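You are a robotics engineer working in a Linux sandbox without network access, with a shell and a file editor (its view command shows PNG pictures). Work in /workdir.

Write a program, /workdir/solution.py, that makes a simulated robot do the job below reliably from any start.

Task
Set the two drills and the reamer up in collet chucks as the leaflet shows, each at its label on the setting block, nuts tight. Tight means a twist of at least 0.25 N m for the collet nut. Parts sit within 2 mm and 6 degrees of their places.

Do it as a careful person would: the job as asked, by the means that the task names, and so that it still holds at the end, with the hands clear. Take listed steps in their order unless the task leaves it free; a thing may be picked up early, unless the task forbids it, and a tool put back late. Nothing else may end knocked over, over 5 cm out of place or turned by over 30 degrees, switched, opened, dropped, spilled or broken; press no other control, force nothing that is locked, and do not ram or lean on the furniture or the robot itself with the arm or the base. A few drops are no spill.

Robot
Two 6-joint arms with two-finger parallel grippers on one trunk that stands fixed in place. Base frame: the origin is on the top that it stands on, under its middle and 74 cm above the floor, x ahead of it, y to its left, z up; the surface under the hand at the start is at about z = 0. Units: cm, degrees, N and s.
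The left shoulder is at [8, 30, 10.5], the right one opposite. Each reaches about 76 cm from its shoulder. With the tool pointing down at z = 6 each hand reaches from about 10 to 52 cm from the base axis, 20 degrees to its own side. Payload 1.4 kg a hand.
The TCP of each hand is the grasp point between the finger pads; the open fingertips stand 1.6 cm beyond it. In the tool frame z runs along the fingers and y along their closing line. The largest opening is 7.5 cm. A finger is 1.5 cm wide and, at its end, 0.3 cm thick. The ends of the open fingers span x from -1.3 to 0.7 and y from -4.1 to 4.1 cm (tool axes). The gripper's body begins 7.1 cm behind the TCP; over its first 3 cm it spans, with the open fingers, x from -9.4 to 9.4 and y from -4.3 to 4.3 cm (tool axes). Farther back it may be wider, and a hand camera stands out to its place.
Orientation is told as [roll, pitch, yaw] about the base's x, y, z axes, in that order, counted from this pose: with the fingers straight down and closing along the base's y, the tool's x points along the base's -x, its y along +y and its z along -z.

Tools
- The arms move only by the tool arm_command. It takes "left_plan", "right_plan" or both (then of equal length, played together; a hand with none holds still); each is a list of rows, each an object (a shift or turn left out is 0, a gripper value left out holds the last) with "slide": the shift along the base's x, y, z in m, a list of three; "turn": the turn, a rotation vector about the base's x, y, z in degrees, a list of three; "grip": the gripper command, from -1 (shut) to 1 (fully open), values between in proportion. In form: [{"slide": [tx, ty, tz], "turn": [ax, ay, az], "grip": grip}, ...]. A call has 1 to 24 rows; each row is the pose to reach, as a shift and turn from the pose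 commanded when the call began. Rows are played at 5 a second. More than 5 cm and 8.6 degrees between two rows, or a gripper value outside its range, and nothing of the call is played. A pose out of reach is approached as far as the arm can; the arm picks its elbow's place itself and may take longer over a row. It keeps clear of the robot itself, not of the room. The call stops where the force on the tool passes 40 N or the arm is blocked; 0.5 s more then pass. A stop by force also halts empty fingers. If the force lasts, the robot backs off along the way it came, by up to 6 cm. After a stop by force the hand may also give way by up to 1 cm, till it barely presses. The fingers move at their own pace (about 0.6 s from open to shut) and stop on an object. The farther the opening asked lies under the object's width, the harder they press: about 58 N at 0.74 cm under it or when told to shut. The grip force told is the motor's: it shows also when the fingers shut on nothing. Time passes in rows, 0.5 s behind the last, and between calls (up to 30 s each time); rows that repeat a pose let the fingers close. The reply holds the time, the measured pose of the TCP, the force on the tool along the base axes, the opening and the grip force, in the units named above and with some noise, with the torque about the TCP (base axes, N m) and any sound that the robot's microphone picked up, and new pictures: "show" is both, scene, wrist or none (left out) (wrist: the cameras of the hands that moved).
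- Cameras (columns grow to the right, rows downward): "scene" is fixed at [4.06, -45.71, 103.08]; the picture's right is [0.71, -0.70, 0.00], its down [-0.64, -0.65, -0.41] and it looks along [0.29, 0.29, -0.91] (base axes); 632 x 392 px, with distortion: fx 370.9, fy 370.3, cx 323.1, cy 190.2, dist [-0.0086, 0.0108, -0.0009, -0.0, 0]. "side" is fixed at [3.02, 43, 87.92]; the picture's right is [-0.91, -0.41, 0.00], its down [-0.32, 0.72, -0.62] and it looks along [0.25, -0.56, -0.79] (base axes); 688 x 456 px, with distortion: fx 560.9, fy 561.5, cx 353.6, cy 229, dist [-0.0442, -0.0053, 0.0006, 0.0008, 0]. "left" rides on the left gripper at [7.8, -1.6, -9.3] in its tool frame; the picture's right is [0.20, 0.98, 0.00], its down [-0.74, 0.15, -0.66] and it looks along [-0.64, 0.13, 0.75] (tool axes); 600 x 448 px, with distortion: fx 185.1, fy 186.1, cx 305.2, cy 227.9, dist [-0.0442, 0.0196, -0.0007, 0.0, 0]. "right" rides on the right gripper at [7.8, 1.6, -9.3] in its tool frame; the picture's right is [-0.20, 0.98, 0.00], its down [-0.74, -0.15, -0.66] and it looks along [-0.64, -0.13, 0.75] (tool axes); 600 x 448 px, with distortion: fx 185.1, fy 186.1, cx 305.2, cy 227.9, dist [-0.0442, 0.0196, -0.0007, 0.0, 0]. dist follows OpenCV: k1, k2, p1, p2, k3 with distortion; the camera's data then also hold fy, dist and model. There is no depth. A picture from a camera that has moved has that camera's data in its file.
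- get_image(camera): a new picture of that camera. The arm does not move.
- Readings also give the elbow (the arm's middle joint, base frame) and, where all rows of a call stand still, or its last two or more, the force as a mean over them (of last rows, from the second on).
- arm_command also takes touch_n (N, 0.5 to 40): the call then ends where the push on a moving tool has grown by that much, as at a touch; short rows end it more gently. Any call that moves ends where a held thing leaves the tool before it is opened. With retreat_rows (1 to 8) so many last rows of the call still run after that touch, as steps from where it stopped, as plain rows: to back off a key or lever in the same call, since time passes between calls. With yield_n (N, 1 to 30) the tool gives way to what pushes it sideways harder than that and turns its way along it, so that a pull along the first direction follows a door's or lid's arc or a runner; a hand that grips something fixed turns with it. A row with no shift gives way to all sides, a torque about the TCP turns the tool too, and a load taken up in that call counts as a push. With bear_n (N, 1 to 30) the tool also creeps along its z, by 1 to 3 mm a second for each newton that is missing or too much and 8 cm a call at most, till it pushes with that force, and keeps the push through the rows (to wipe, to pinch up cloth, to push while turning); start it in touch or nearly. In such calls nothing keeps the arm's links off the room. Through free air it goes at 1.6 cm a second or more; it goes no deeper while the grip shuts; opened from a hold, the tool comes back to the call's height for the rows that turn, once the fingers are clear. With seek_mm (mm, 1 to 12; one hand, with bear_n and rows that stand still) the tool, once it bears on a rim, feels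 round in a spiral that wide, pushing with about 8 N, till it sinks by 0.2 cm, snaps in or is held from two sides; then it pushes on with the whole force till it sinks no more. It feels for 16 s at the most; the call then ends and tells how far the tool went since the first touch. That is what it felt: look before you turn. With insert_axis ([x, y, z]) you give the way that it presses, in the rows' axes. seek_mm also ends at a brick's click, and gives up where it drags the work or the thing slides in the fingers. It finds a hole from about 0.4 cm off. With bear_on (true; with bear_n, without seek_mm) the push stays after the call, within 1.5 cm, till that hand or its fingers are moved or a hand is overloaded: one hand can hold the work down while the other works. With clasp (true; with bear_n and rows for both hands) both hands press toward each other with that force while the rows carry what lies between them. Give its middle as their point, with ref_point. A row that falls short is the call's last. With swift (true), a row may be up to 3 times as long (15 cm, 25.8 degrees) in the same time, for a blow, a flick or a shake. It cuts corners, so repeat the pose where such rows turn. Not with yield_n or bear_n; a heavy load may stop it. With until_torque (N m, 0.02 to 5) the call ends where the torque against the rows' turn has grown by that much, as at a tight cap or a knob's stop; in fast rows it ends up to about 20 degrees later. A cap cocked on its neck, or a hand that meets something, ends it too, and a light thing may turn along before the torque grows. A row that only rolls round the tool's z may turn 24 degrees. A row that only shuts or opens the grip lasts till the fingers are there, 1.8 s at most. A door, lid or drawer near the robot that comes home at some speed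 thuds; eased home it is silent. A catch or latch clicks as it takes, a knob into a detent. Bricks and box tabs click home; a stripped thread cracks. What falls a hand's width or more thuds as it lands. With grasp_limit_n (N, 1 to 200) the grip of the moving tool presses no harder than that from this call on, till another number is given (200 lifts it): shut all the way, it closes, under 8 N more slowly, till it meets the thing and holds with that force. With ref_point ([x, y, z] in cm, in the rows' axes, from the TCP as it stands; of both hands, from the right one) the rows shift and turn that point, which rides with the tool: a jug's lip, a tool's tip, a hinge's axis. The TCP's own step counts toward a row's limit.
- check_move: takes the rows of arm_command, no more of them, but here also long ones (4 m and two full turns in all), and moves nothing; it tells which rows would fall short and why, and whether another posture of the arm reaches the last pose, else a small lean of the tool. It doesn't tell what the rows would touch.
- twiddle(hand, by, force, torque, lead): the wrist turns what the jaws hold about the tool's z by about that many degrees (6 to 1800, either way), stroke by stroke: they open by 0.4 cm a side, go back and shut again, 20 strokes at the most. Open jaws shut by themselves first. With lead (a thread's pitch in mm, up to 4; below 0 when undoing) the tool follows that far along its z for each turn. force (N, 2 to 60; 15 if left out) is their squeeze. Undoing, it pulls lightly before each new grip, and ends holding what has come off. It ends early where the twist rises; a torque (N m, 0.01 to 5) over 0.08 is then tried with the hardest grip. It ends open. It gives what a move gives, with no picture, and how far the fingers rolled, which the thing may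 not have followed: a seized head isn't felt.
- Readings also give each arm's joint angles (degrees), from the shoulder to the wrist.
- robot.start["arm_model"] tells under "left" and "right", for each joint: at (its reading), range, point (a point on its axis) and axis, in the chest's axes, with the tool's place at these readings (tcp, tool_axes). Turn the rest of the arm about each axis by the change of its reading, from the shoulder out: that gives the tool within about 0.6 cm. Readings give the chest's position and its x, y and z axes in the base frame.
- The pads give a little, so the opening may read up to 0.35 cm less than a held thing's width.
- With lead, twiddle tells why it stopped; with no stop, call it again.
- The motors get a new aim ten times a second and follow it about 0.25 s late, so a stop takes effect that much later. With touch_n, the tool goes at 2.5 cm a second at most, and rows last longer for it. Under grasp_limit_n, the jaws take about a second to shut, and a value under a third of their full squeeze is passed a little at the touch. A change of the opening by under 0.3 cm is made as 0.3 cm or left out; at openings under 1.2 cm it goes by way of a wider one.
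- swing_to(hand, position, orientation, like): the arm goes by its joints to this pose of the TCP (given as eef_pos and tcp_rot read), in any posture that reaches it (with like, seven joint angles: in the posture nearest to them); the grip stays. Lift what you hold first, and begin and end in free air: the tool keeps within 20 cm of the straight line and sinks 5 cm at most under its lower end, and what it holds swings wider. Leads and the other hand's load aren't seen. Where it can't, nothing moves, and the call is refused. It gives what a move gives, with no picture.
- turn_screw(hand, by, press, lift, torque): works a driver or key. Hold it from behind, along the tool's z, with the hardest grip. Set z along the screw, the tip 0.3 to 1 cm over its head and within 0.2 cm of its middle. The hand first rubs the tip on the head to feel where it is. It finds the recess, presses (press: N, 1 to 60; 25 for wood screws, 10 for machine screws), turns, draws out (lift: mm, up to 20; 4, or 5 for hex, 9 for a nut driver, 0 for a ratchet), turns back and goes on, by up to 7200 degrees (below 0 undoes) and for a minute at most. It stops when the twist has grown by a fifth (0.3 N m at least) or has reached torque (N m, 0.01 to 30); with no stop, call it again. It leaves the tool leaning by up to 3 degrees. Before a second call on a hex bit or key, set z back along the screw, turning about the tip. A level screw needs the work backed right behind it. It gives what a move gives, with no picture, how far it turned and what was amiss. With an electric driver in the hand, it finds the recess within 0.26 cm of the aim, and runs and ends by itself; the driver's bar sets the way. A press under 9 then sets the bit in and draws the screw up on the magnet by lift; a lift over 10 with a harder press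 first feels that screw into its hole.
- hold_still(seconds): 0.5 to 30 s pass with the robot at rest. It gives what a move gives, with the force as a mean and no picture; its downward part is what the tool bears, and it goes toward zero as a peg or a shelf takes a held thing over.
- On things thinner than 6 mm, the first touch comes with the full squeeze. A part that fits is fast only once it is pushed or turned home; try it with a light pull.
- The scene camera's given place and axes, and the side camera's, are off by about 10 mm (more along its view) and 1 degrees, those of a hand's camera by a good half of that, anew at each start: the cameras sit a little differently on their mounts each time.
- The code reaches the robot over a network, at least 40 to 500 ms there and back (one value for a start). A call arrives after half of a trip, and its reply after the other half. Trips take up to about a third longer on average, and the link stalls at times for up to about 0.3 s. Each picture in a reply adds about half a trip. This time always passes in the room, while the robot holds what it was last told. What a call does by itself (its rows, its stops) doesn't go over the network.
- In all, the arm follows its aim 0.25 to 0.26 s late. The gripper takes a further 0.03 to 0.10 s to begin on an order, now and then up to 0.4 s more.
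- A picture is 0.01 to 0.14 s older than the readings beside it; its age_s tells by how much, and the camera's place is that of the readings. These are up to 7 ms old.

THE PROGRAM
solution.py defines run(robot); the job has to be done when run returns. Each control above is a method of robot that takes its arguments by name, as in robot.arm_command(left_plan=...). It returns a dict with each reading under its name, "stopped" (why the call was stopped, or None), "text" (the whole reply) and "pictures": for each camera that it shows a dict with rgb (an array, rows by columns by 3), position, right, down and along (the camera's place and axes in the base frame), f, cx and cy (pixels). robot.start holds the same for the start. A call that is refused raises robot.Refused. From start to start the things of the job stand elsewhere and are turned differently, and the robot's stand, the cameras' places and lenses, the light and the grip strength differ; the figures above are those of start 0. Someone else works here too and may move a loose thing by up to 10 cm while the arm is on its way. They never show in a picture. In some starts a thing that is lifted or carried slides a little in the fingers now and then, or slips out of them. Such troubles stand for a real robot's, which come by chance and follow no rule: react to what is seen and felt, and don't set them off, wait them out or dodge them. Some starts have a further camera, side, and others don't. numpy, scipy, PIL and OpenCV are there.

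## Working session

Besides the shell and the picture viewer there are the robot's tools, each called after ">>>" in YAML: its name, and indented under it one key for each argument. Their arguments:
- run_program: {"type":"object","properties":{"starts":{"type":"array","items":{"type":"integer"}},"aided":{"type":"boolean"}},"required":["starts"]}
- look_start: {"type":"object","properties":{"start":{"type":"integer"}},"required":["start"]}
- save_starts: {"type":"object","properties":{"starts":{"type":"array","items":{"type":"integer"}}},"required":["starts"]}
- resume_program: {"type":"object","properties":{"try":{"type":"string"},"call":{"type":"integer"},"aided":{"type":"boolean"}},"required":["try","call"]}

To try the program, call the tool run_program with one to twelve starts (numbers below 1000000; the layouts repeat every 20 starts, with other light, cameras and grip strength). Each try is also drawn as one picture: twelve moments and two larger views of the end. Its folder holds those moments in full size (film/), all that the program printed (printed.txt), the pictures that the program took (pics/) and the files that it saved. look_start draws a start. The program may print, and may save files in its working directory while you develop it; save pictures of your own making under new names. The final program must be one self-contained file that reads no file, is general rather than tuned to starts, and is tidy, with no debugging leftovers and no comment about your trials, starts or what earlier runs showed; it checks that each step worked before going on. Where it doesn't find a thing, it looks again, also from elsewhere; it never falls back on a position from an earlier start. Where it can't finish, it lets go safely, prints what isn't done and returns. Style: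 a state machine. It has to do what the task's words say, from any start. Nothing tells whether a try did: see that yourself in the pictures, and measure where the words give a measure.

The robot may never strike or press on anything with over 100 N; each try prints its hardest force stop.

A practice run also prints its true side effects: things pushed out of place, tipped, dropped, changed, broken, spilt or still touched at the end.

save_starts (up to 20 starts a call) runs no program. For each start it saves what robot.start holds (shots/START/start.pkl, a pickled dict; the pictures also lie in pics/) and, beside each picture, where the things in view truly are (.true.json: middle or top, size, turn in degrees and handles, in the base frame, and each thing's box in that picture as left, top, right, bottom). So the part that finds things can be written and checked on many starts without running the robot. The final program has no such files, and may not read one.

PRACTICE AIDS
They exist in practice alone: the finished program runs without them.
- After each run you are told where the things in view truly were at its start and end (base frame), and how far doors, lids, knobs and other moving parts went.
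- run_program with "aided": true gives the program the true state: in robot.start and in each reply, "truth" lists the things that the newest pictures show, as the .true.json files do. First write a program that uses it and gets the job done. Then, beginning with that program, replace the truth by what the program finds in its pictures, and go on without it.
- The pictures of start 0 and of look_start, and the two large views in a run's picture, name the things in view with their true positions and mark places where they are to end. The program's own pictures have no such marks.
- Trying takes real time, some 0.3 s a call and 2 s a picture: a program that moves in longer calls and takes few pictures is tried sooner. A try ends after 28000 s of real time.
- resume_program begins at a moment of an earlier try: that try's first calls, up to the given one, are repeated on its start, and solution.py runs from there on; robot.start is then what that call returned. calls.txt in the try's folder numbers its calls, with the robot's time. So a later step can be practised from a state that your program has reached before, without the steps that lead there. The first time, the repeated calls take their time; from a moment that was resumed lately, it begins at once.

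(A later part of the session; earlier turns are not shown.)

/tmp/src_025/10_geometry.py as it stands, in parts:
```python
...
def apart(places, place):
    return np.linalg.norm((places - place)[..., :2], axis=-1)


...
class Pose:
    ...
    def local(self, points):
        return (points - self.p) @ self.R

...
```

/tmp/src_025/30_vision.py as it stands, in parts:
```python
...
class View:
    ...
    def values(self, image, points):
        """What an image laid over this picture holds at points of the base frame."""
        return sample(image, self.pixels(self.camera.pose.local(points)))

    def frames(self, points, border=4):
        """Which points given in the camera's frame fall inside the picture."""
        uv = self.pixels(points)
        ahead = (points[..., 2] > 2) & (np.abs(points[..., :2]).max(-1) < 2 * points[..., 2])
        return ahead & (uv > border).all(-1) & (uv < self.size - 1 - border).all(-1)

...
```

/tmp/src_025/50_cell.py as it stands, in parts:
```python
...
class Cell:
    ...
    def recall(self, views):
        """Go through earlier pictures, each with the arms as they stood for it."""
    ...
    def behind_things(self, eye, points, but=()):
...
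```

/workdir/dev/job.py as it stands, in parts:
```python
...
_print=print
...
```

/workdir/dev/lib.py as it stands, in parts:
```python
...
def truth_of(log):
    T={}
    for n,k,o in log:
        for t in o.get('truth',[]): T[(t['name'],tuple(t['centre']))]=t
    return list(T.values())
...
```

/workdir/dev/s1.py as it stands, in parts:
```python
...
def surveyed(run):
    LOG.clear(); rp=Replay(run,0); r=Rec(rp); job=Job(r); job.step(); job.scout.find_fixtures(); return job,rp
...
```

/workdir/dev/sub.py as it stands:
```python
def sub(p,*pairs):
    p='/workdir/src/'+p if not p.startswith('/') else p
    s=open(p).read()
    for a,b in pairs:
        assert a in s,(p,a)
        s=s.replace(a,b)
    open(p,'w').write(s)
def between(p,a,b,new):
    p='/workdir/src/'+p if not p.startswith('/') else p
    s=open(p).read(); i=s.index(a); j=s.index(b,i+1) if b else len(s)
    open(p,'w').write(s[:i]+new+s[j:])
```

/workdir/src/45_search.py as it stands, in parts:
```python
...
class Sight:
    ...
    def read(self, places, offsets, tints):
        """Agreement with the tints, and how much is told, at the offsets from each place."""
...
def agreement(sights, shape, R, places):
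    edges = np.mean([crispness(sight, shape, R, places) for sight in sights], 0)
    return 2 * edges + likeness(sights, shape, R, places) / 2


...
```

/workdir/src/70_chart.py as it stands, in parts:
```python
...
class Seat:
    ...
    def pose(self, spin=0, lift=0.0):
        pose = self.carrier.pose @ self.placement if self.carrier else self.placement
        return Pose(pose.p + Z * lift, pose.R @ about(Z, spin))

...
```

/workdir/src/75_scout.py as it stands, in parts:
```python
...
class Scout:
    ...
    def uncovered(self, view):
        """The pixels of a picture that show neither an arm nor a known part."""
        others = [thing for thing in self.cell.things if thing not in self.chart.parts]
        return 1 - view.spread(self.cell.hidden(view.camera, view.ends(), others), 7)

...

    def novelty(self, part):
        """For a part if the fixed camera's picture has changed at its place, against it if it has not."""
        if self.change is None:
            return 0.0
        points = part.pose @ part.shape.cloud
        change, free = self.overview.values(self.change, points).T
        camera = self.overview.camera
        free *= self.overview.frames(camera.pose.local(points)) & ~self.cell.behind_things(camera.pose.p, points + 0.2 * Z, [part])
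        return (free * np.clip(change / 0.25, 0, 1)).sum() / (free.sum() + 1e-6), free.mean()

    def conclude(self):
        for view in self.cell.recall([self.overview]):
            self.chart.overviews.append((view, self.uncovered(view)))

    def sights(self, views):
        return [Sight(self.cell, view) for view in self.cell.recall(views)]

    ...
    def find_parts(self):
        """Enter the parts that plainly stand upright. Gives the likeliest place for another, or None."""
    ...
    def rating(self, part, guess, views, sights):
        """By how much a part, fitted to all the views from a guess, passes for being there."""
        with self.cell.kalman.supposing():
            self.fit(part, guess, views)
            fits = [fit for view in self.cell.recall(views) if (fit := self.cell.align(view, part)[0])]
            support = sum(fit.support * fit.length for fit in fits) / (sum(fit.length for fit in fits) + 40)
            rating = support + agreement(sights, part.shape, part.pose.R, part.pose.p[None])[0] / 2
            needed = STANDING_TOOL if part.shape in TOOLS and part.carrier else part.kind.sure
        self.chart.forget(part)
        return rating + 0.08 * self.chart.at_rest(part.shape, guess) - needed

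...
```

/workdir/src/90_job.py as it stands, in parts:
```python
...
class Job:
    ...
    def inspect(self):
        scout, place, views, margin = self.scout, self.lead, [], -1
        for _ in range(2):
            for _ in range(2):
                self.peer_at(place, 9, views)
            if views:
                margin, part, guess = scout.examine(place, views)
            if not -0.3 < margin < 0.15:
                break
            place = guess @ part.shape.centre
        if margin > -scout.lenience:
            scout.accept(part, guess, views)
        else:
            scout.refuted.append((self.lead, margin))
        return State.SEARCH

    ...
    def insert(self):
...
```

```bash
cd /workdir && cat dev/sub.py && python3 - <<'E'
import sys; sys.path.insert(0,'dev')
exec(open('dev/sub.py').read())
between('75_scout.py','    def novelty(self, part):','    def sights(self, views):','''    def novelty(self, part):
        """A change in the fixed camera's picture speaks for a part's place; none, against one that has been carried."""
        if self.change is None:
            return 0.0
        points, camera = part.pose @ part.shape.cloud, self.overview.camera
        change, free = self.overview.values(self.change, points).T
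        free *= self.overview.frames(camera.pose.local(points))
        free *= ~self.cell.behind_things(camera.pose.p, points + 0.2 * Z, [part])
        share = (free * np.clip(change / 0.25, 0, 1)).sum() / (free.sum() + 1e-6)
        return np.interp(share, (0.45, 0.9), (-0.25 if part.hold else 0, 0.1)) * min(4 * free.mean(), 1)

    def conclude(self):
        for view in self.cell.recall([self.overview]) if not self.chart.missing else ():
            self.chart.overviews.append((view, self.uncovered(view)))

''')
sub('75_scout.py',('''            rating = support + agreement(sights, part.shape, part.pose.R, part.pose.p[None])[0] / 2
''','''            rating = support + agreement(sights, part.shape, part.pose.R, part.pose.p[None])[0] / 2 + self.novelty(part)
'''))
sub('90_job.py',('if not -0.3 < margin < 0.15:','if not -0.3 < margin < 0.2:'))
E
sed -n '/def novelty/,/def remeasure/p' src/75_scout.py; ls runs | tail -30
```

```text
def sub(p,*pairs):
    p='/workdir/src/'+p if not p.startswith('/') else p
    s=open(p).read()
    for a,b in pairs:
        assert a in s,(p,a)
        s=s.replace(a,b)
    open(p,'w').write(s)
def between(p,a,b,new):
    p='/workdir/src/'+p if not p.startswith('/') else p
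    s=open(p).read(); i=s.index(a); j=s.index(b,i+1) if b else len(s)
    open(p,'w').write(s[:i]+new+s[j:])
    def novelty(self, part):
        """A change in the fixed camera's picture speaks for a part's place; none, against one that has been carried."""
        if self.change is None:
            return 0.0
        points, camera = part.pose @ part.shape.cloud, self.overview.camera
        change, free = self.overview.values(self.change, points).T
        free *= self.overview.frames(camera.pose.local(points))
        free *= ~self.cell.behind_things(camera.pose.p, points + 0.2 * Z, [part])
        share = (free * np.clip(change / 0.25, 0, 1)).sum() / (free.sum() + 1e-6)
        return np.interp(share, (0.45, 0.9), (-0.25 if part.hold else 0, 0.1)) * min(4 * free.mean(), 1)

    def conclude(self):
        for view in self.cell.recall([self.overview]) if not self.chart.missing else ():
            self.chart.overviews.append((view, self.uncovered(view)))

    def sights(self, views):
        return [Sight(self.cell, view) for view in self.cell.recall(views)]

    def remeasure(self):
020_start115
020_start117
020_start122
021_start105
021_start109
021_start110
021_start111
021_start112
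021_start120
021_start123
021_start133
022_start111
022_start112
022_start123
023_start101
023_start104
023_start106
023_start111
023_start112
023_start123
024_start102
024_start108
024_start114
024_start116
024_start118
024_start119
025_start141
025_start144
025_start149
025_start150
```

```bash
cd /workdir && cat dev/s7.py; echo ------; cat dev/s8.py; echo -----; cat dev/p2.py; echo ----; cat dev/lib.py
```

```text
exec(open('/workdir/dev/s1.py').read().split("if __name__")[0])
_out=open('/dev/null','w')
for run in sys.argv[1:]:
    job,rp=surveyed(run); sc=job.scout; lead=sc.find_parts()
    T=truth_of(rp.L[:10]); t=lead is not None and min(T,key=lambda t:apart(np.array(t['centre']),lead))
    _print(run,[p.name for p in job.chart.missing],lead,t and (t['name'],t['centre']),[(round(s,2),np.round(p.p)) for s,p in search(sc.sights(sc.views),NUT,BENCH,1)],flush=True)
------
exec(open('/workdir/dev/s1.py').read().split("if __name__")[0])
_out=open('/dev/null','w'); ims=[]
for run in sys.argv[1:]:
    job,rp=surveyed(run); sc=job.scout; lead=sc.find_parts()
    for view in job.cell.recall([sc.overview]):
        free = 1 - view.spread(job.cell.hidden(view.camera, view.ends()), 9)
        odd = blotches(detail(np.log(view.blurred(0.9) + 8)) * free)
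        im=np.clip(view.image*1.3,0,255)[:,:,::-1]*(0.45+0.55*free[...,None]); im[...,2]+=odd*900
        ims.append(cv2.resize(np.clip(im,0,255).astype(np.uint8),None,fx=1.4,fy=1.4))
out(ims,2)
-----
exec(open('/workdir/dev/lib.py').read())
W=pickle.load(open('/workdir/dev/worlds.pkl','rb'))
def build(n):
    st=pickle.load(open(f'/workdir/shots/{n}/start.pkl','rb')); job=Job(Fake(st)); ch=job.chart; cell=job.cell
    for name,p,R in W[n]:
        if name in ('block','chuck stand','drill stand','leaflet'): ch.fixed[SHAPES.get(name,BLOCK)]=cell.add(name,SHAPES.get(name,BLOCK),Pose(p,R),np.zeros(6))
        else:
            part=[q for q in ch.parts if q.shape is SHAPES[name] and q not in cell.things][0]; part.put(Pose(p,R),np.zeros(6)); cell.things.append(part)
    return job
def describe(job,m):
    arm=m.arm; a=m.taking(); q=arm.linkage.joints_for(a); pl=job.planner
    m.part.put(m.grasp.inverse,np.zeros(6),arm.linkage); arm.held=m.part; m=pl.destination(m,False)
    b=m.placing(0); q2=arm.linkage.joints_for(b)
    pitch=np.degrees(np.arctan2(-m.grasp.R[2,0],-m.grasp.R[2,2]))
    arm.held=None; m.part.put(m.seat.pose(m.spin),np.zeros(6)); m.part.station=m.seat.station
    if not m.seat.carrier: m.part.put(m.seat.settled,np.zeros(6))
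    if m.seat.carrier: m.part.put(m.seat.carrier.pose.inverse@m.part.pose,np.zeros(6),m.seat.carrier)
    return '%s%s %s%.0f(%.0f,%.0f)'%(m.part.name[:2]+('' if m.seat.carrier else '[%.1f%s%s]'%(m.hold.height,'e'*(m.hold.roll>0),'t'*(m.hold.play<1))),('P' if m.seat.carrier else 'R') if m.seat.station is None else m.seat.station,arm.name[0],pitch,slack(q),slack(q2))
def plan(job,n,until=None):
    out=[]
    for i in range(n):
        try: s=job.choose()
        except Setback as e: out.append('FAIL '+str(e)); break
        if s is State.FINISH: break
        if s is State.TIGHTEN:
            nut=job.chart.slack_nuts[0]; p=job.planner.stroke(nut); out.append('T(%s%d,%d)'%(p[0].name[0],p[1],p[2]-p[3]) if p else 'TFAIL'); nut.tight=True
        else: out.append(describe(job,job.move))
    return out
if __name__=='__main__':
  for n in map(int,sys.argv[1:]):
    job=build(n); t0=time.time(); out=plan(job,int(os.environ.get("N",22)))
    print(n,'%.0fs'%(time.time()-t0),' '.join(out),flush=True)
----
# loads src/*.py into this namespace + debug helpers
import os; os.environ['OPENBLAS_NUM_THREADS']='1'
import glob as _g, sys, pickle, time
for _f in sorted(_g.glob('/workdir/src/*.py')):
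    exec(compile(open(_f).read(), _f, 'exec'))
sys.path.insert(0,'/workdir/dev')
from mos import load, sheet
np.set_printoptions(precision=2, suppress=True, linewidth=200)
class Fake:
    def __init__(self, start): self.start = start
def overlay(cell, view, things, k=2, crop=None, pad=25):
    im = np.clip(view.image*1.25,0,255).astype(np.uint8)[:, :, ::-1]
    allu=[]
    pts=[]
    for t in things:
        P = view.camera.pose.inverse @ t.pose
        e = t.shape.outline(P.local(np.zeros(3)))
        e = e[view.frames(P @ e[:, :3])]
        if not len(e): continue
        h = cell.hidden(view.camera, t.pose @ e[:, :3], [t])
        for s in getattr(t.shape,'solids',[]): h |= s.hides(P.local(np.zeros(3)), e[:, :3], -0.07)
        u = view.pixels(P @ e[~h, :3]); pts.append(u)
        u2 = view.pixels(P @ (e[~h, :3]+0.01*e[~h,3:6])); 
        if crop is t: allu.append(view.pixels(P @ e[:, :3]))
    x0=y0=0
    if allu:
        a=np.vstack(allu); c=(a.min(0)+a.max(0))/2; r=(a.max(0)-a.min(0)).max()/2+pad
        x0,y0=(c-r).astype(int); n=int(2*r)
        im=cv2.copyMakeBorder(im,400,400,400,400,0)[y0+400:y0+400+n,x0+400:x0+400+n]
        k=k/n
    im = cv2.resize(im, None, fx=k, fy=k, interpolation=cv2.INTER_CUBIC)
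    for u in pts:
        for x, y in u: cv2.circle(im, (int(((x-x0+.5)*k-.5)*8), int(((y-y0+.5)*k-.5)*8)), 9, (0,255,0), -1, cv2.LINE_AA, 3)
    return im
def label(im,s):
    cv2.putText(im,s,(3,14),0,0.45,(0,0,0),3); cv2.putText(im,s,(3,14),0,0.45,(0,255,255),1); return im
SHAPES={'collet chuck':CHUCK,'collet nut':NUT,'large collet':COLLETS[0],'small collet':COLLETS[1],'medium collet':COLLETS[2],'spot drill':TOOLS[0],'twist drill':TOOLS[1],'reamer':TOOLS[2],'chuck stand':CHUCK_STAND,'drill stand':TOOL_STAND,'leaflet':LEAFLET}
def truth_of(log):
    T={}
    for n,k,o in log:
        for t in o.get('truth',[]): T[(t['name'],tuple(t['centre']))]=t
    return list(T.values())
def true_pose(t):
    s=SHAPES[t['name']]
    return Pose(np.array(t['centre'])-Z*(s.height/2 if s is not NUT else 1.3), about(Z,t['yaw']))
```

```bash
cd /workdir && (timeout 550 python3 dev/nv.py -0.2 025_start141 025_start144 025_start149 025_start150 > /tmp/nv.txt 2>&1 &) ; timeout 550 python3 dev/p2.py 0 1 2 3 4 5 6 7 8 9 10 11 12 13 14 15 16 17 18 19; cat /tmp/nv.txt
```

```text
0 36s ch1 l35(34,19) ch[2.2]R l-75(5,39) ch0 l53(31,23) ch[4.8]R r105(20,20) ch2 r53(23,24) me2 r15(29,29) sm1 r15(47,30) la0 r15(42,29) re2 r15(28,25) tw1 r15(34,25) sp0 r25(29,37) nu2 r25(42,37) T(r0,130) nu1 r25(36,39) T(r15,130) nu0 r25(32,40) T(r0,150)
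1 5s ch2 r25(22,44) ch1 l35(40,19) ch0 l25(26,22) me2 r15(35,29) sm1 r15(47,30) la0 r15(46,29) re2 r15(29,25) tw1 r15(35,25) sp0 r25(30,37) nu2 r25(42,37) T(r0,130) nu1 r25(29,39) T(r15,130) nu0 r25(18,40) T(r0,150)
2 5s ch2 r15(31,24) ch1 r25(16,40) ch0 r25(19,42) me2 r25(27,31) sm1 r25(17,37) la0 r25(13,41) re2 r45(13,42) tw1 r35(15,41) sp0 r60(18,34) nu2 r25(41,30) T(r15,90) nu1 r25(34,37) T(r15,120) nu0 r25(26,41) T(r15,150)
3 6s ch1 l75(7,27) ch2 r15(20,35) ch0 r35(18,40) me2 r8(37,22) sm1 r15(45,29) la0 r15(47,29) re2 r25(28,34) tw1 r15(23,24) sp0 r25(23,35) nu2 r25(40,38) T(r0,150) nu1 r15(32,28) T(r15,130) nu0 r25(44,39) T(r0,150)
4 5s ch2 r25(28,44) ch1 r25(19,44) ch0 l25(38,22) me2 r15(36,29) sm1 r15(36,29) la0 r15(34,29) re2 r15(36,25) tw1 r15(38,25) sp0 r25(39,37) nu2 r25(42,37) T(r0,130) nu1 r25(24,39) T(r15,130) nu0 r25(17,40) T(r0,150)
5 9s ch2 r15(32,27) ch1 l45(36,25) ch[4.8]R r-90(28,30) ch0 r53(30,28) me2 r-35(19,18) sm1 r15(47,27) la0 r15(45,29) re2 r25(44,29) tw1 r15(38,22) sp0 r15(35,25) nu2 r25(44,32) T(r0,140) nu1 r25(41,34) T(r15,120) nu0 r25(22,37) T(r0,150)
6 5s ch2 r25(20,44) ch1 r15(15,28) ch0 r35(20,40) me2 r15(29,29) sm1 r15(40,29) la0 r15(38,29) re2 r15(24,25) tw1 r25(33,34) sp0 r15(21,25) nu2 r25(38,38) T(r0,150) nu1 r25(24,37) T(r15,130) nu0 r25(48,39) T(r0,150)
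7 5s ch2 r60(35,16) ch1 r15(27,33) ch0 l35(50,17) me2 r15(27,29) sm1 r15(18,29) la0 r15(47,29) re2 r15(27,25) tw1 r15(32,24) sp0 r25(28,35) nu2 r25(48,38) T(r0,150) nu1 r25(47,37) T(r15,130) nu0 r25(34,39) T(r0,150)
8 5s ch2 r15(27,32) ch1 r35(24,42) ch0 l35(16,31) me2 r15(39,29) sm1 r15(24,29) la0 r15(47,29) re2 r15(29,24) tw1 r15(30,25) sp0 r15(26,25) nu2 r25(49,37) T(r0,130) nu1 r15(41,29) T(r15,130) nu0 r35(17,48) T(r0,150)
9 6s ch2 r15(25,32) ch1 r25(22,39) ch0 l25(37,21) me2 r15(43,26) sm1 r15(43,27) la0 r15(47,29) re2 r25(42,29) tw1 r15(38,22) sp0 r15(30,25) nu2 r25(26,32) T(r0,140) nu1 r15(43,26) T(r15,120) nu0 l35(49,28) T(r0,150)
10 6s ch2 r15(24,32) ch1 l35(37,20) ch0 l25(39,25) me2 r15(36,29) sm1 r15(47,30) la0 r15(47,29) re2 r15(34,25) tw1 r25(41,36) sp0 r15(31,25) nu2 r25(44,38) T(r0,130) nu1 r25(47,39) T(r15,130) nu0 r45(25,45) T(r0,150)
11 5s ch2 r15(29,35) ch1 r15(24,34) ch0 l25(39,22) me2 r15(32,29) sm1 r15(46,30) la0 r15(47,29) re2 r15(35,25) tw1 r15(38,25) sp0 r25(37,37) nu2 r25(49,38) T(r0,130) nu1 r25(24,39) T(r15,130) nu0 r25(33,40) T(r0,150)
12 5s ch2 r15(24,32) ch1 l35(26,20) ch0 l25(37,25) me2 r15(33,29) sm1 r15(37,30) la0 r15(47,29) re2 r25(42,34) tw1 r15(38,25) sp0 r25(35,37) nu2 r25(35,37) T(r0,130) nu1 r25(43,39) T(r15,130) nu0 r35(21,47) T(r0,150)
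13 15s ch2 r15(22,35) ch1 r15(17,35) ch[4.8]R l105(15,21) ch0 l53(25,23) me2 r15(39,29) sm1 r15(47,30) la0 r15(43,29) re2 r15(32,25) tw1 r25(38,36) sp0 r15(30,25) nu2 r25(37,38) T(r0,130) nu1 r35(23,46) T(r15,130) nu0 r35(22,47) T(r0,150)
14 6s ch2 r25(16,42) ch1 l25(42,25) ch0 l15(31,30) me2 r15(32,30) sm1 r15(36,29) la0 r15(44,25) re2 r15(37,25) tw1 r25(47,37) sp0 r25(41,32) nu2 r25(14,39) T(r15,150) nu1 l25(23,25) T(r15,120) nu0 l35(26,42) T(l15,150)
15 5s ch2 r15(23,32) ch1 l35(35,20) ch[4.8]R l105(10,45) ch0 l60(18,12) me2 r15(29,29) sm1 r15(45,30) la0 r15(36,29) re2 r15(29,25) tw1 r15(34,25) sp0 r25(31,37) nu2 r25(47,38) T(r0,130) nu1 r25(38,39) T(r15,130) nu0 r25(11,40) T(r0,150)
16 5s ch2 l35(47,23) ch1 l25(29,26) ch0 l15(21,27) me2 r15(31,30) sm1 r15(40,29) la0 r15(34,25) re2 r15(31,25) tw1 r25(40,37) sp0 r25(35,32) nu2 r25(45,40) T(r15,150) nu1 r25(31,40) T(r15,120) nu0 l25(30,35) T(l15,150)
17 5s ch2 r15(21,32) ch1 l35(40,25) ch0 l25(27,29) me2 r15(34,26) sm1 r15(43,28) la0 r-50(31,23) re2 r25(42,29) tw1 r15(37,24) sp0 r15(31,25) nu2 r25(48,32) T(r0,130) nu1 r25(32,35) T(r15,120) nu0 l25(25,27) T(r0,150)
18 5s ch2 r25(18,34) ch1 l35(47,19) ch0 l25(22,22) me2 r-15(22,17) sm1 r15(40,30) la0 r15(38,29) re2 r25(37,34) tw1 r15(37,25) sp0 r25(31,37) nu2 r25(38,38) T(r0,130) nu1 r15(37,29) T(r15,130) nu0 r35(16,47) T(r0,150)
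19 6s ch2 r15(22,35) ch1 r25(27,45) ch0 l25(43,23) me2 r8(29,22) sm1 r15(35,30) la0 r15(36,29) re2 r15(24,25) tw1 r15(29,25) sp0 r25(27,37) nu2 r15(41,28) T(r0,130) nu1 r25(26,39) T(r15,130) nu0 r45(27,46) T(r0,150)
141 58 chuck [44.79 -7.59  1.91] tilt 90 was 0.54 now 0.62 nov 0.1 off 0.9 hint [0, 48, 6, 27, 6]
141 72 chuck [50.97 -9.67  2.23] tilt 90 was 0.12 now 0.27 nov 0.1 off 0.6 hint [1, 7, 54, 6, 31]
141 76 chuck [51.01 -9.59  2.32] tilt 90 was 0.18 now 0.37 nov 0.1 off 0.5 hint [1, 7, 54, 6, 31]
141 193 medium collet [ 11.6  -31.91   1.11] tilt 81 was 0.22 now 0.30 nov 0.09 off 0.4 hint [59, 53, 2, 50, 58]
141 211 small collet [ 36.97 -29.79   1.9 ] tilt 173 was 0.19 now 0.31 nov 0.1 off 0.3 hint [1, 36, 29, 31, 38]
141 229 large collet [ 16.94 -15.08   1.11] tilt 81 was 0.3 now 0.42 nov 0.1 off 0.4 hint [0, 49, 45, 38, 46]
141 260 small collet [ 37.02 -29.6    1.76] tilt 179 was 0.25 now 0.49 nov 0.1 off 0.2 hint [1, 36, 29, 31, 37]
144 25 chuck [ 38.48 -24.81   2.31] tilt 91 was 0.2 now 0.36 nov 0.1 off 0.4 hint [2, 4, 21, 27]
144 62 chuck [42.56  7.33  6.65] tilt 89 was 0.1 now 0.35 nov 0.1 off 0.5 hint [3, 11, 36, 30, 30]
144 68 chuck [42.62  7.09  6.63] tilt 90 was 0.3 now 0.47 nov 0.1 off 0.3 hint [3, 11, 36, 30, 30]
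144 94 chuck [ 22.46 -13.34   2.06] tilt 90 was 0.11 now 0.27 nov 0.1 off 0.6 hint [2, 22, 5, 19, 32]
144 99 chuck [ 22.3 -13.4   2.2] tilt 91 was 0.17 now 0.32 nov 0.1 off 0.5 hint [2, 22, 5, 19, 32]
144 264 medium collet [ 24.36 -39.43   1.12] tilt 79 was 0.45 now 0.53 nov 0.08 off 0.5 hint [47, 40, 1, 28, 13]
144 303 small collet [ 38.58 -21.7    1.75] tilt 179 was 0.15 now 0.44 nov 0.1 off 0.3 hint [1, 25, 18, 11, 21]
144 308 small collet [ 38.61 -21.74   1.75] tilt 179 was 0.2 now 0.44 nov 0.1 off 0.3 hint [1, 25, 18, 11, 21]
144 518 large collet [30.99 -9.19  9.21] tilt 0 was 0.15 now 0.14 nov -0.0 off 0.3 hint [32, 17, 12, 38, 31]
```

```bash
cd /workdir && cat dev/s1.py | head -40; sleep 240; cat /tmp/nv.txt | tail -n +17
```

```text
exec(open('/workdir/dev/replay.py').read())
exec(open('/workdir/dev/job.py').read())
def surveyed(run):
    LOG.clear(); rp=Replay(run,0); r=Rec(rp); job=Job(r); job.step(); job.scout.find_fixtures(); return job,rp
if __name__=='__main__':
  _out=open('/dev/null','w')
  for run in sys.argv[1:]:
    job,rp=surveyed(run); sc=job.scout
    T=[t for t in truth_of(rp.L[:10]) if t['name']=='small collet'][0]; P=true_pose(T)
    S=sc.sights(sc.views)
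    print(run,P.p,'all %.2f'%polish(S,COLLETS[1],P,0)[0],[(s.view.camera.name[0],round(float(polish([s],COLLETS[1],P,0)[0]),2),int(norm(s.pose.p-P.p))) for s in S])
    print([(round(float(s),2),np.round(p.p,1),round(p.axis[2],1)) for s,p in search(S,COLLETS[1],BENCH,4)])
    if os.environ.get('PIC'):
        ims=[]
        for s in S:
            if s.shows(P.p[None])[0]:
                u=s.view.pixels(s.pose.local(P.p+2*Z)).astype(int); 
                def crop(a): return cv2.resize(cv2.copyMakeBorder(a,50,50,50,50,0)[u[1]+30:u[1]+70,u[0]+30:u[0]+70],(200,200),interpolation=cv2.INTER_NEAREST)
                im=crop(np.clip(s.view.image*1.25,0,255).astype(np.uint8)[:,:,::-1]); h=int(s.view.size[1])
                ims.append(np.vstack([im]+[cv2.cvtColor(crop(s.atlas[k*h:(k+1)*h,:,0].copy()),cv2.COLOR_GRAY2BGR) for k in (BLUE,SOLID)]))
        out(ims,9)
144 523 large collet [30.98 -9.17  9.21] tilt 0 was 0.16 now 0.16 nov -0.0 off 0.3 hint [32, 17, 12, 38, 31]
144 537 reamer [ 29.35 -38.01   2.07] tilt 91 was -0.1 now 0.08 nov 0.1 off 0.4 hint [3, 11, 44, 37, 13]
144 539 reamer [ 29.42 -37.87   2.08] tilt 90 was -0.13 now 0.10 nov 0.1 off 0.5 hint [2, 10, 43, 36, 13]
144 594 reamer [ 51.16 -63.66   0.5 ] tilt 92 was 0.09 now -0.16 nov -0.25 off 33.4 hint [35, 26, 68, 61, 20]
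144 596 reamer [ 50.87 -63.54   0.54] tilt 92 was -0.06 now -0.37 nov -0.25 off 33.2 hint [35, 26, 67, 60, 19]
144 691 reamer [ 57.41 -66.31   0.5 ] tilt 90 was -0.19 now -0.09 nov 0.1 off 39.6 hint [41, 32, 71, 64, 27]
144 693 reamer [ 56.82 -68.23   0.51] tilt 91 was -0.01 now 0.09 nov 0.1 off 40.6 hint [42, 33, 73, 66, 28]
144 708 reamer [ 28.93 -50.61   1.96] tilt 90 was -0.12 now -0.21 nov -0.05 off 12.2 hint [15, 15, 56, 49, 12]
144 736 reamer [ 55.95 -71.54   0.5 ] tilt 90 was -0.15 now -0.07 nov 0.1 off 42.6 hint [44, 36, 7, 76, 69]
144 750 reamer [ 9.19 51.21  0.52] tilt 91 was -0.05 now -0.28 nov -0.25 off 91.8 hint [89, 96, 126, 58, 64]
144 753 reamer [ 4.97 51.21  0.51] tilt 90 was 0.04 now -0.16 nov -0.19 off 92.9 hint [90, 97, 128, 61, 66]
144 968 reamer [ 55.68 -72.58   0.49] tilt 91 was -0.07 now 0.03 nov 0.1 off 43.2 hint [45, 36, 8, 77, 70]
144 1060 reamer [10.52 51.08  0.5 ] tilt 90 was -0.19 now -0.43 nov -0.25 off 91.4 hint [89, 95, 126, 58, 63]
149 31 chuck [32.12 -5.36  2.04] tilt 90 was 0.28 now 0.37 nov 0.1 off 0.8 hint [2, 12, 12, 4, 15]
149 62 chuck [ 39.53 -23.5    1.8 ] tilt 90 was 0.5 now 0.60 nov 0.1 off 0.8 hint [3, 22, 3, 19, 16]
149 162 small collet [ 31.66 -31.8    1.1 ] tilt 80 was 0.33 now 0.43 nov 0.1 off 0.9 hint [0, 30, 34, 24, 31]
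149 221 reamer [ 10.57 -47.15   0.52] tilt 90 was 0.45 now 0.55 nov 0.1 off 0.6 hint [2, 54, 58, 47, 52]
149 274 twist drill [ 25.71 -23.76  11.65] tilt 1 was 0.26 now 0.34 nov 0.0 off 0.8 hint [27, 30, 19, 24, 35]
149 301 spot drill [ 26.   -15.26  11.55] tilt 0 was 0.43 now 0.50 nov -0.0 off 0.9 hint [21, 23, 13, 17, 27]
149 320 nut [31.66  4.46  2.12] tilt 125 was 0.23 now 0.33 nov 0.1 off 1.1 hint [1, 12, 17, 10, 9]
149 335 nut [28.51  2.35  2.07] tilt 92 was 0.41 now 0.48 nov 0.1 off 0.8 hint [18, 14, 14, 8, 1]
149 793 nut [ 26.23 -32.23  12.05] tilt 179 was 0.06 now 0.11 nov 0.05 off 0.9 hint [33, 38, 42, 31, 26]
149 799 nut [ 26.23 -32.18  12.04] tilt 179 was 0.18 now 0.24 nov 0.05 off 0.8 hint [33, 38, 42, 31, 26]
150 27 chuck [ 29.76 -22.29   7.1 ] tilt 71 was -0.05 now 0.20 nov 0.1 off 0.4 hint [1, 5, 6]
150 33 chuck [ 30.14 -22.44   7.22] tilt 72 was 0.0 now 0.08 nov 0.1 off 0.2 hint [1, 6, 6]
150 103 medium collet [ 28.02 -40.58   1.1 ] tilt 79 was 0.34 now 0.43 nov 0.1 off 0.3 hint [0, 46, 61, 28]
150 113 medium collet [ 28.09 -40.66   1.1 ] tilt 82 was 0.33 now 0.43 nov 0.1 off 0.3 hint [0, 46, 61, 28]
150 176 large collet [ 35.75 -15.28   1.85] tilt 3 was 0.27 now 0.37 nov 0.1 off 0.2 hint [0, 20, 27, 34]
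150 247 spot drill [ 46.58 -36.58   0.58] tilt 91 was 0.5 now 0.59 nov 0.1 off 0.2 hint [3, 3, 9, 18, 11]
150 312 nut [ 31.24 -22.09   6.86] tilt 29 was 0.02 now 0.11 nov 0.1 off 0.2 hint [1, 28, 25, 25, 33]
150 388 nut [ 20.54 -22.02   1.3 ] tilt 178 was 0.59 now 0.69 nov 0.1 off 0.2 hint [0, 38, 36, 35, 43]
150 546 nut [ 31.05 -22.12   6.89] tilt 27 was -0.01 now 0.09 nov 0.1 off 0.2 hint [2, 28, 26, 25, 33]
150 554 nut [  3.55 -34.98   9.6 ] tilt 117 was -0.15 now -0.16 nov -0.0 off 28.7 hint [32, 51, 55, 51, 57]
150 595 nut [ 52.75 -59.81   2.04] tilt 89 was -0.13 now -0.38 nov -0.25 off 40.6 hint [42, 22, 38, 30, 24]
150 620 nut [ 50.29 -70.58   2.01] tilt 89 was -0.17 now -0.42 nov -0.25 off 48.8 hint [42, 51, 33, 49, 41]
150 627 nut [ 50.03 -70.17   1.98] tilt 90 was -0.2 now -0.44 nov -0.25 off 48.3 hint [42, 48, 51, 33, 49]
150 638 nut [34.27 50.84  2.04] tilt 87 was -0.07 now -0.25 nov -0.2 off 69.4 hint [137, 143, 73, 91, 76]
150 667 nut [ 51.75 -60.96   2.04] tilt 91 was -0.14 now -0.39 nov -0.25 off 41.0 hint [43, 24, 39, 31, 26]
150 719 nut [30.38 50.77  2.03] tilt 85 was -0.18 now -0.43 nov -0.25 off 69.2 hint [136, 73, 91, 77, 85]
150 729 nut [38.52 50.86  2.04] tilt 86 was 0.01 now 0.01 nov -0.0 off 69.7 hint [138, 144, 74, 90, 75]
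150 824 nut [49.26 51.1   2.02] tilt 90 was -0.2 now -0.21 nov -0.0 off 71.9 hint [141, 75, 89, 73, 81]
```

```bash
cd /workdir && cat > dev/s9.py <<'E'
exec(open('/workdir/dev/s1.py').read().split("if __name__")[0])
_out=open('/dev/null','w')
for run in sys.argv[1:]:
    try: job,rp=surveyed(run)
    except Stop as e: _print(run,'stop',e); continue
    sc=job.scout; lead=sc.find_parts()
    T=truth_of(rp.L[:10]); t=lead is not None and min(T,key=lambda t:apart(np.array(t['centre']),lead))
    bad=[]
    for p in job.chart.loose:
        d=min([apart(np.array(q['centre']),p.centre) for q in T if q['name'].endswith(p.name)],default=99)
        if d>1.5: bad.append((p.name,round(d,1)))
    _print(run,[p.name for p in job.chart.missing],lead,t and (t['name'],t['centre']),'BAD' if bad else '',bad,flush=True)
E
(timeout 500 python3 dev/s9.py $(cd runs; ls -d 023_* 021_* ) > /tmp/a.txt 2>&1 &); timeout 500 python3 dev/s9.py $(cd runs; ls -d 024_* 020_* 025_*); sleep 10; cat /tmp/a.txt
```

```text
020_start100 ['chuck', 'chuck'] [52.41  0.19  2.3 ] ('collet chuck', [52.5, 0.5, 2.4])  []
020_start103 ['chuck', 'nut', 'nut'] [10.7   0.1   1.25] ('collet nut', [10.6, 0.2, 1.3])  []
020_start107 ['chuck'] [33.16  6.7   2.3 ] ('collet chuck', [32.7, 6.9, 2.4])  []
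020_start113 ['chuck'] [54.05 10.87  2.3 ] ('collet chuck', [53.8, 11.2, 2.1])  []
020_start115 ['chuck'] [52.41  9.49  2.3 ] ('collet chuck', [52.2, 9.1, 2.4])  []
020_start117 ['large collet'] [ 25.27 -47.96   1.13] ('large collet', [25.4, -48.0, 1.1])  []
020_start122 ['small collet', 'nut'] [ 9.95 13.4   2.03] ('collet nut', [9.8, 14.1, 1.3])  []
024_start102 [] None False  []
024_start108 ['small collet'] [ 26.75 -34.55   1.75] ('medium collet', [26.9, -34.9, 1.8])  []
024_start114 ['nut', 'nut'] [7.4  7.05 2.03] ('collet nut', [7.3, 7.9, 1.3])  []
024_start116 [] None False  []
024_start118 ['medium collet'] [ 16.55 -26.75   1.85] ('medium collet', [16.2, -27.0, 1.8])  []
024_start119 ['medium collet'] [ 20.  -30.2   1.5] ('medium collet', [19.2, -29.5, 1.8])  []
025_start141 [] None False  []
025_start144 [] None False  []
025_start149 ['nut'] [17.3  17.8   1.25] ('collet nut', [16.8, 18.3, 1.3])  []
025_start150 ['nut'] [14.75 23.3   2.03] ('collet nut', [14.7, 23.7, 1.3])  []
021_start105 ['chuck', 'medium collet', 'nut'] [23.15  4.57  2.3 ] ('collet chuck', [21.6, 4.9, 2.1])  []
021_start109 ['nut'] [17.93 17.61  2.03] ('collet nut', [16.8, 18.3, 1.3])  []
021_start110 [] None False  []
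021_start111 [] None False  []
021_start112 ['small collet'] [ 44.75 -47.6    1.75] ('spot drill', [45.0, -44.2, 5.7])  []
021_start120 ['chuck', 'chuck', 'nut'] [38.   -6.52  2.39] ('collet chuck', [37.5, -6.8, 2.4])  []
021_start123 ['chuck'] [25.55  2.77  2.3 ] ('collet chuck', [25.0, 3.0, 2.1])  []
021_start133 ['chuck'] [53.6  11.02  2.3 ] ('collet chuck', [53.8, 11.2, 2.1])  []
023_start101 [] None False  []
023_start104 [] None False  []
023_start106 ['nut'] [16.29 19.12  2.03] ('collet nut', [16.3, 19.7, 1.3])  []
023_start111 [] None False  []
023_start112 ['small collet'] [ 44.6  -47.75   1.75] ('spot drill', [45.0, -44.2, 5.7])  []
023_start123 ['chuck'] [25.55  2.77  2.3 ] ('collet chuck', [25.0, 3.0, 2.1])  []
```

```bash
cd /workdir && for r in 024_start108 023_start112; do grep -E "examine|accept|== (INSPECT|CHOOSE)" runs/$r/notes.txt | head -8; echo; done; cat dev/rec.py; cat dev/sum.sh
```

```text
[9] == INSPECT t=24 cpu=20
[11]   examine [ 40.4  -59.75   1.85] 2 0.41 small collet [ 40.4  -59.75   1.75] tilt 0
[11]   accept small collet [ 40.25 -59.61   1.75] yaw 0.0 tilt 0.0 true-est [-0.35 -0.39  0.05] yaw -97.0 tilt 0 0.0
[11] == CHOOSE t=45 cpu=22
[12] == CHOOSE t=53 cpu=24
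[23] == CHOOSE t=77 cpu=26
[25] == CHOOSE t=88 cpu=28
[28] == CHOOSE t=101 cpu=29

[9] == INSPECT t=26 cpu=20
[13]   examine [24.2 -6.8  1.5] 2 -0.2 small collet [27.5  -6.5   6.83] tilt 138
[18]   examine [27.5  -6.5   6.83] 4 -0.24 small collet [29.  -9.8  6.4] tilt 72
[18] == INSPECT t=80 cpu=36
[21]   examine [ 32.6 -60.2   1.5] 2 0.17 small collet [ 30.5  -58.7    1.75] tilt 0
[21]   accept small collet [ 30.43 -58.6    1.75] yaw 0.0 tilt 0.0 true-est [0.07 0.1  0.05] yaw -47.0 tilt 0 0.0
[21] == CHOOSE t=101 cpu=38
[22] == CHOOSE t=109 cpu=40

import pickle, traceback, os, glob, time
LOG=[]; BASE=[0]
_out=open('notes.txt','w')
np.set_printoptions(precision=2, suppress=True, linewidth=250)
def callno(): return len(LOG)-1+BASE[0]
def note(*a):
    print('[%d]'%callno(),*[round(float(x),2) if isinstance(x,(float,np.floating)) else x for x in a],file=_out,flush=True)
def _strip(o):
    o=dict(o)
    if o.get('pictures'): o['pictures']={c:{k:v for k,v in p.items() if k!='rgb'} for c,p in o['pictures'].items()}
    return o
class Rec:
    def __init__(self, robot):
        self._r = robot; LOG.append(('start', {}, _strip(robot.start))); self.start = robot.start; self.Refused = robot.Refused
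    def __getattr__(self, name):
        f = getattr(self._r, name)
        def call(**kw):
            try: out = f(**kw)
            except self.Refused as e:
                LOG.append((name,kw,{'refused':str(e)})); note('REFUSED',e); raise
            LOG.append((name, kw, _strip(out)))
            if out.get('stopped'): note('   stopped:',out['stopped'][:90])
            if 'heard' in out.get('text',''): note('   ',[l for l in out['text'].split('\n') if 'heard' in l])
            return out
        return call
def _consts():
    c={}
    for n,v in list(globals().items()):
        if n.isupper() and isinstance(v,(Shape,Kind)): c[n]=v
        if n.isupper() and isinstance(v,list) and v and isinstance(v[0],(Shape,Kind)): c.update({n+str(i):x for i,x in enumerate(v)})
    for n,v in list(c.items()):
        for i,h in enumerate(getattr(v,'holds',())): c[n+'.hold%d'%i]=h
    c.update({n:v for n,v in globals().items() if isinstance(v,type) and v.__module__==Pose.__module__})
    c.update({'State.'+s.name:s for s in State})
    return c
def checkpoint(obj):
    ids={id(v):n for n,v in _consts().items()}
    class P(pickle.Pickler):
        def persistent_id(s,o):
            if isinstance(o,Rec): return 'robot'
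            return ids.get(id(o))
    os.makedirs('ck',exist_ok=True)
    with open('ck/%d.pkl'%callno(),'wb') as f: P(f).dump(obj)
_vinit=View.__init__; _LOGS={}; _SRC=[None]
def _vnew(s,camera,picture,posture):
    _vinit(s,camera,picture,posture); s._at=(None,callno(),camera.name,View.BENCH/(View.BENCH if camera.bench is None else camera.bench))
def _vload(s,name):
    if name not in('image','blurs') or '_at' not in vars(s): raise AttributeError(name)
    run,call,cam,scale=s._at
    if run not in _LOGS:
        import sys; sys.path.insert(0,'/workdir/dev'); import mos; _LOGS[run]=mos.load(run)
    s.image=(_LOGS[run][call][2]['pictures'][cam]['rgb']*scale).astype(np.float32); s.blurs={0:s.image}
    return vars(s)[name]
def _vset(s,state):
    vars(s).update(state); s._at=(s._at[0] or _SRC[0],*s._at[1:])
View.__init__=_vnew; View.__getattr__=_vload; View.__setstate__=_vset
View.__getstate__=lambda s:{k:v for k,v in vars(s).items() if k not in('image','blurs')}
def restore(r,run,call):
    _SRC[0]=run
    c=_consts(); c['robot']=r; c['view']=None; BASE[0]=call
    class U(pickle.Unpickler):
        def persistent_load(s,n): return c[n]
    job=U(open(glob.glob('/workdir/runs/%s/ck/%d.pkl'%(run,call))[0],'rb')).load()
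    for p in job.chart.parts: vars(p).setdefault('right_way',vars(p).get('flutes',0.0))
    if not hasattr(job.chart,'overviews'): job.chart.overviews=[]
    vars(job.scout).setdefault('change',None)
    return job
def save_log():
    pickle.dump([('skip',{},{})]*BASE[0]+LOG, open('log.pkl', 'wb'))
def last(): return [o for n,k,o in LOG[-4:] if 'time' in o and 'right_width' in o][-1]
def st(arm,tag=''):
    o=last(); note(tag,'p',arm.pose.p,'w',arm.width,'F',arm.force,'T',arm.torque)
def truth(name,near):
    T=next((o['truth'] for n,k,o in LOG[::-1] if o.get('truth')),[])
    ts=[t for t in T if t['name']==name]
    if ts:
        t=min(ts,key=lambda t:norm(near-t['centre'])); return 'true-est %s yaw %s tilt %s'%(np.array(t['centre'])-near,t['yaw'],t['tilt'])
    return ''
def desc(part):
    return '%s %s yaw %.1f tilt %.1f %s'%(part.name,part.centre,bearing(part.pose.R[:,0]),angle(part.pose.axis,Z),truth('collet '+part.name if part.name in('chuck','nut') else part.name,part.centre))
def run(robot):
    r = Rec(robot)
    try: main(r)
    except Exception: traceback.print_exc(); traceback.print_exc(file=_out)
    finally: save_log(); _out.close()
#!/bin/bash
# sum.sh RUNNO : irregular events
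for d in /workdir/runs/$1*; do echo == $(basename $d); grep '!!\|!seek\|!back\|!other\|!drop\|END\|Error'"${X:+\\|$X}" $d/notes.txt | sed -e 's/  */ /g' -e 's/true-est/T/' -e 's/\[ /[/g' -e 's/ \]/]/g' -e 's/has slipped out of the fingers/SLIP/'| cut -c1-${W:-110}; done
```

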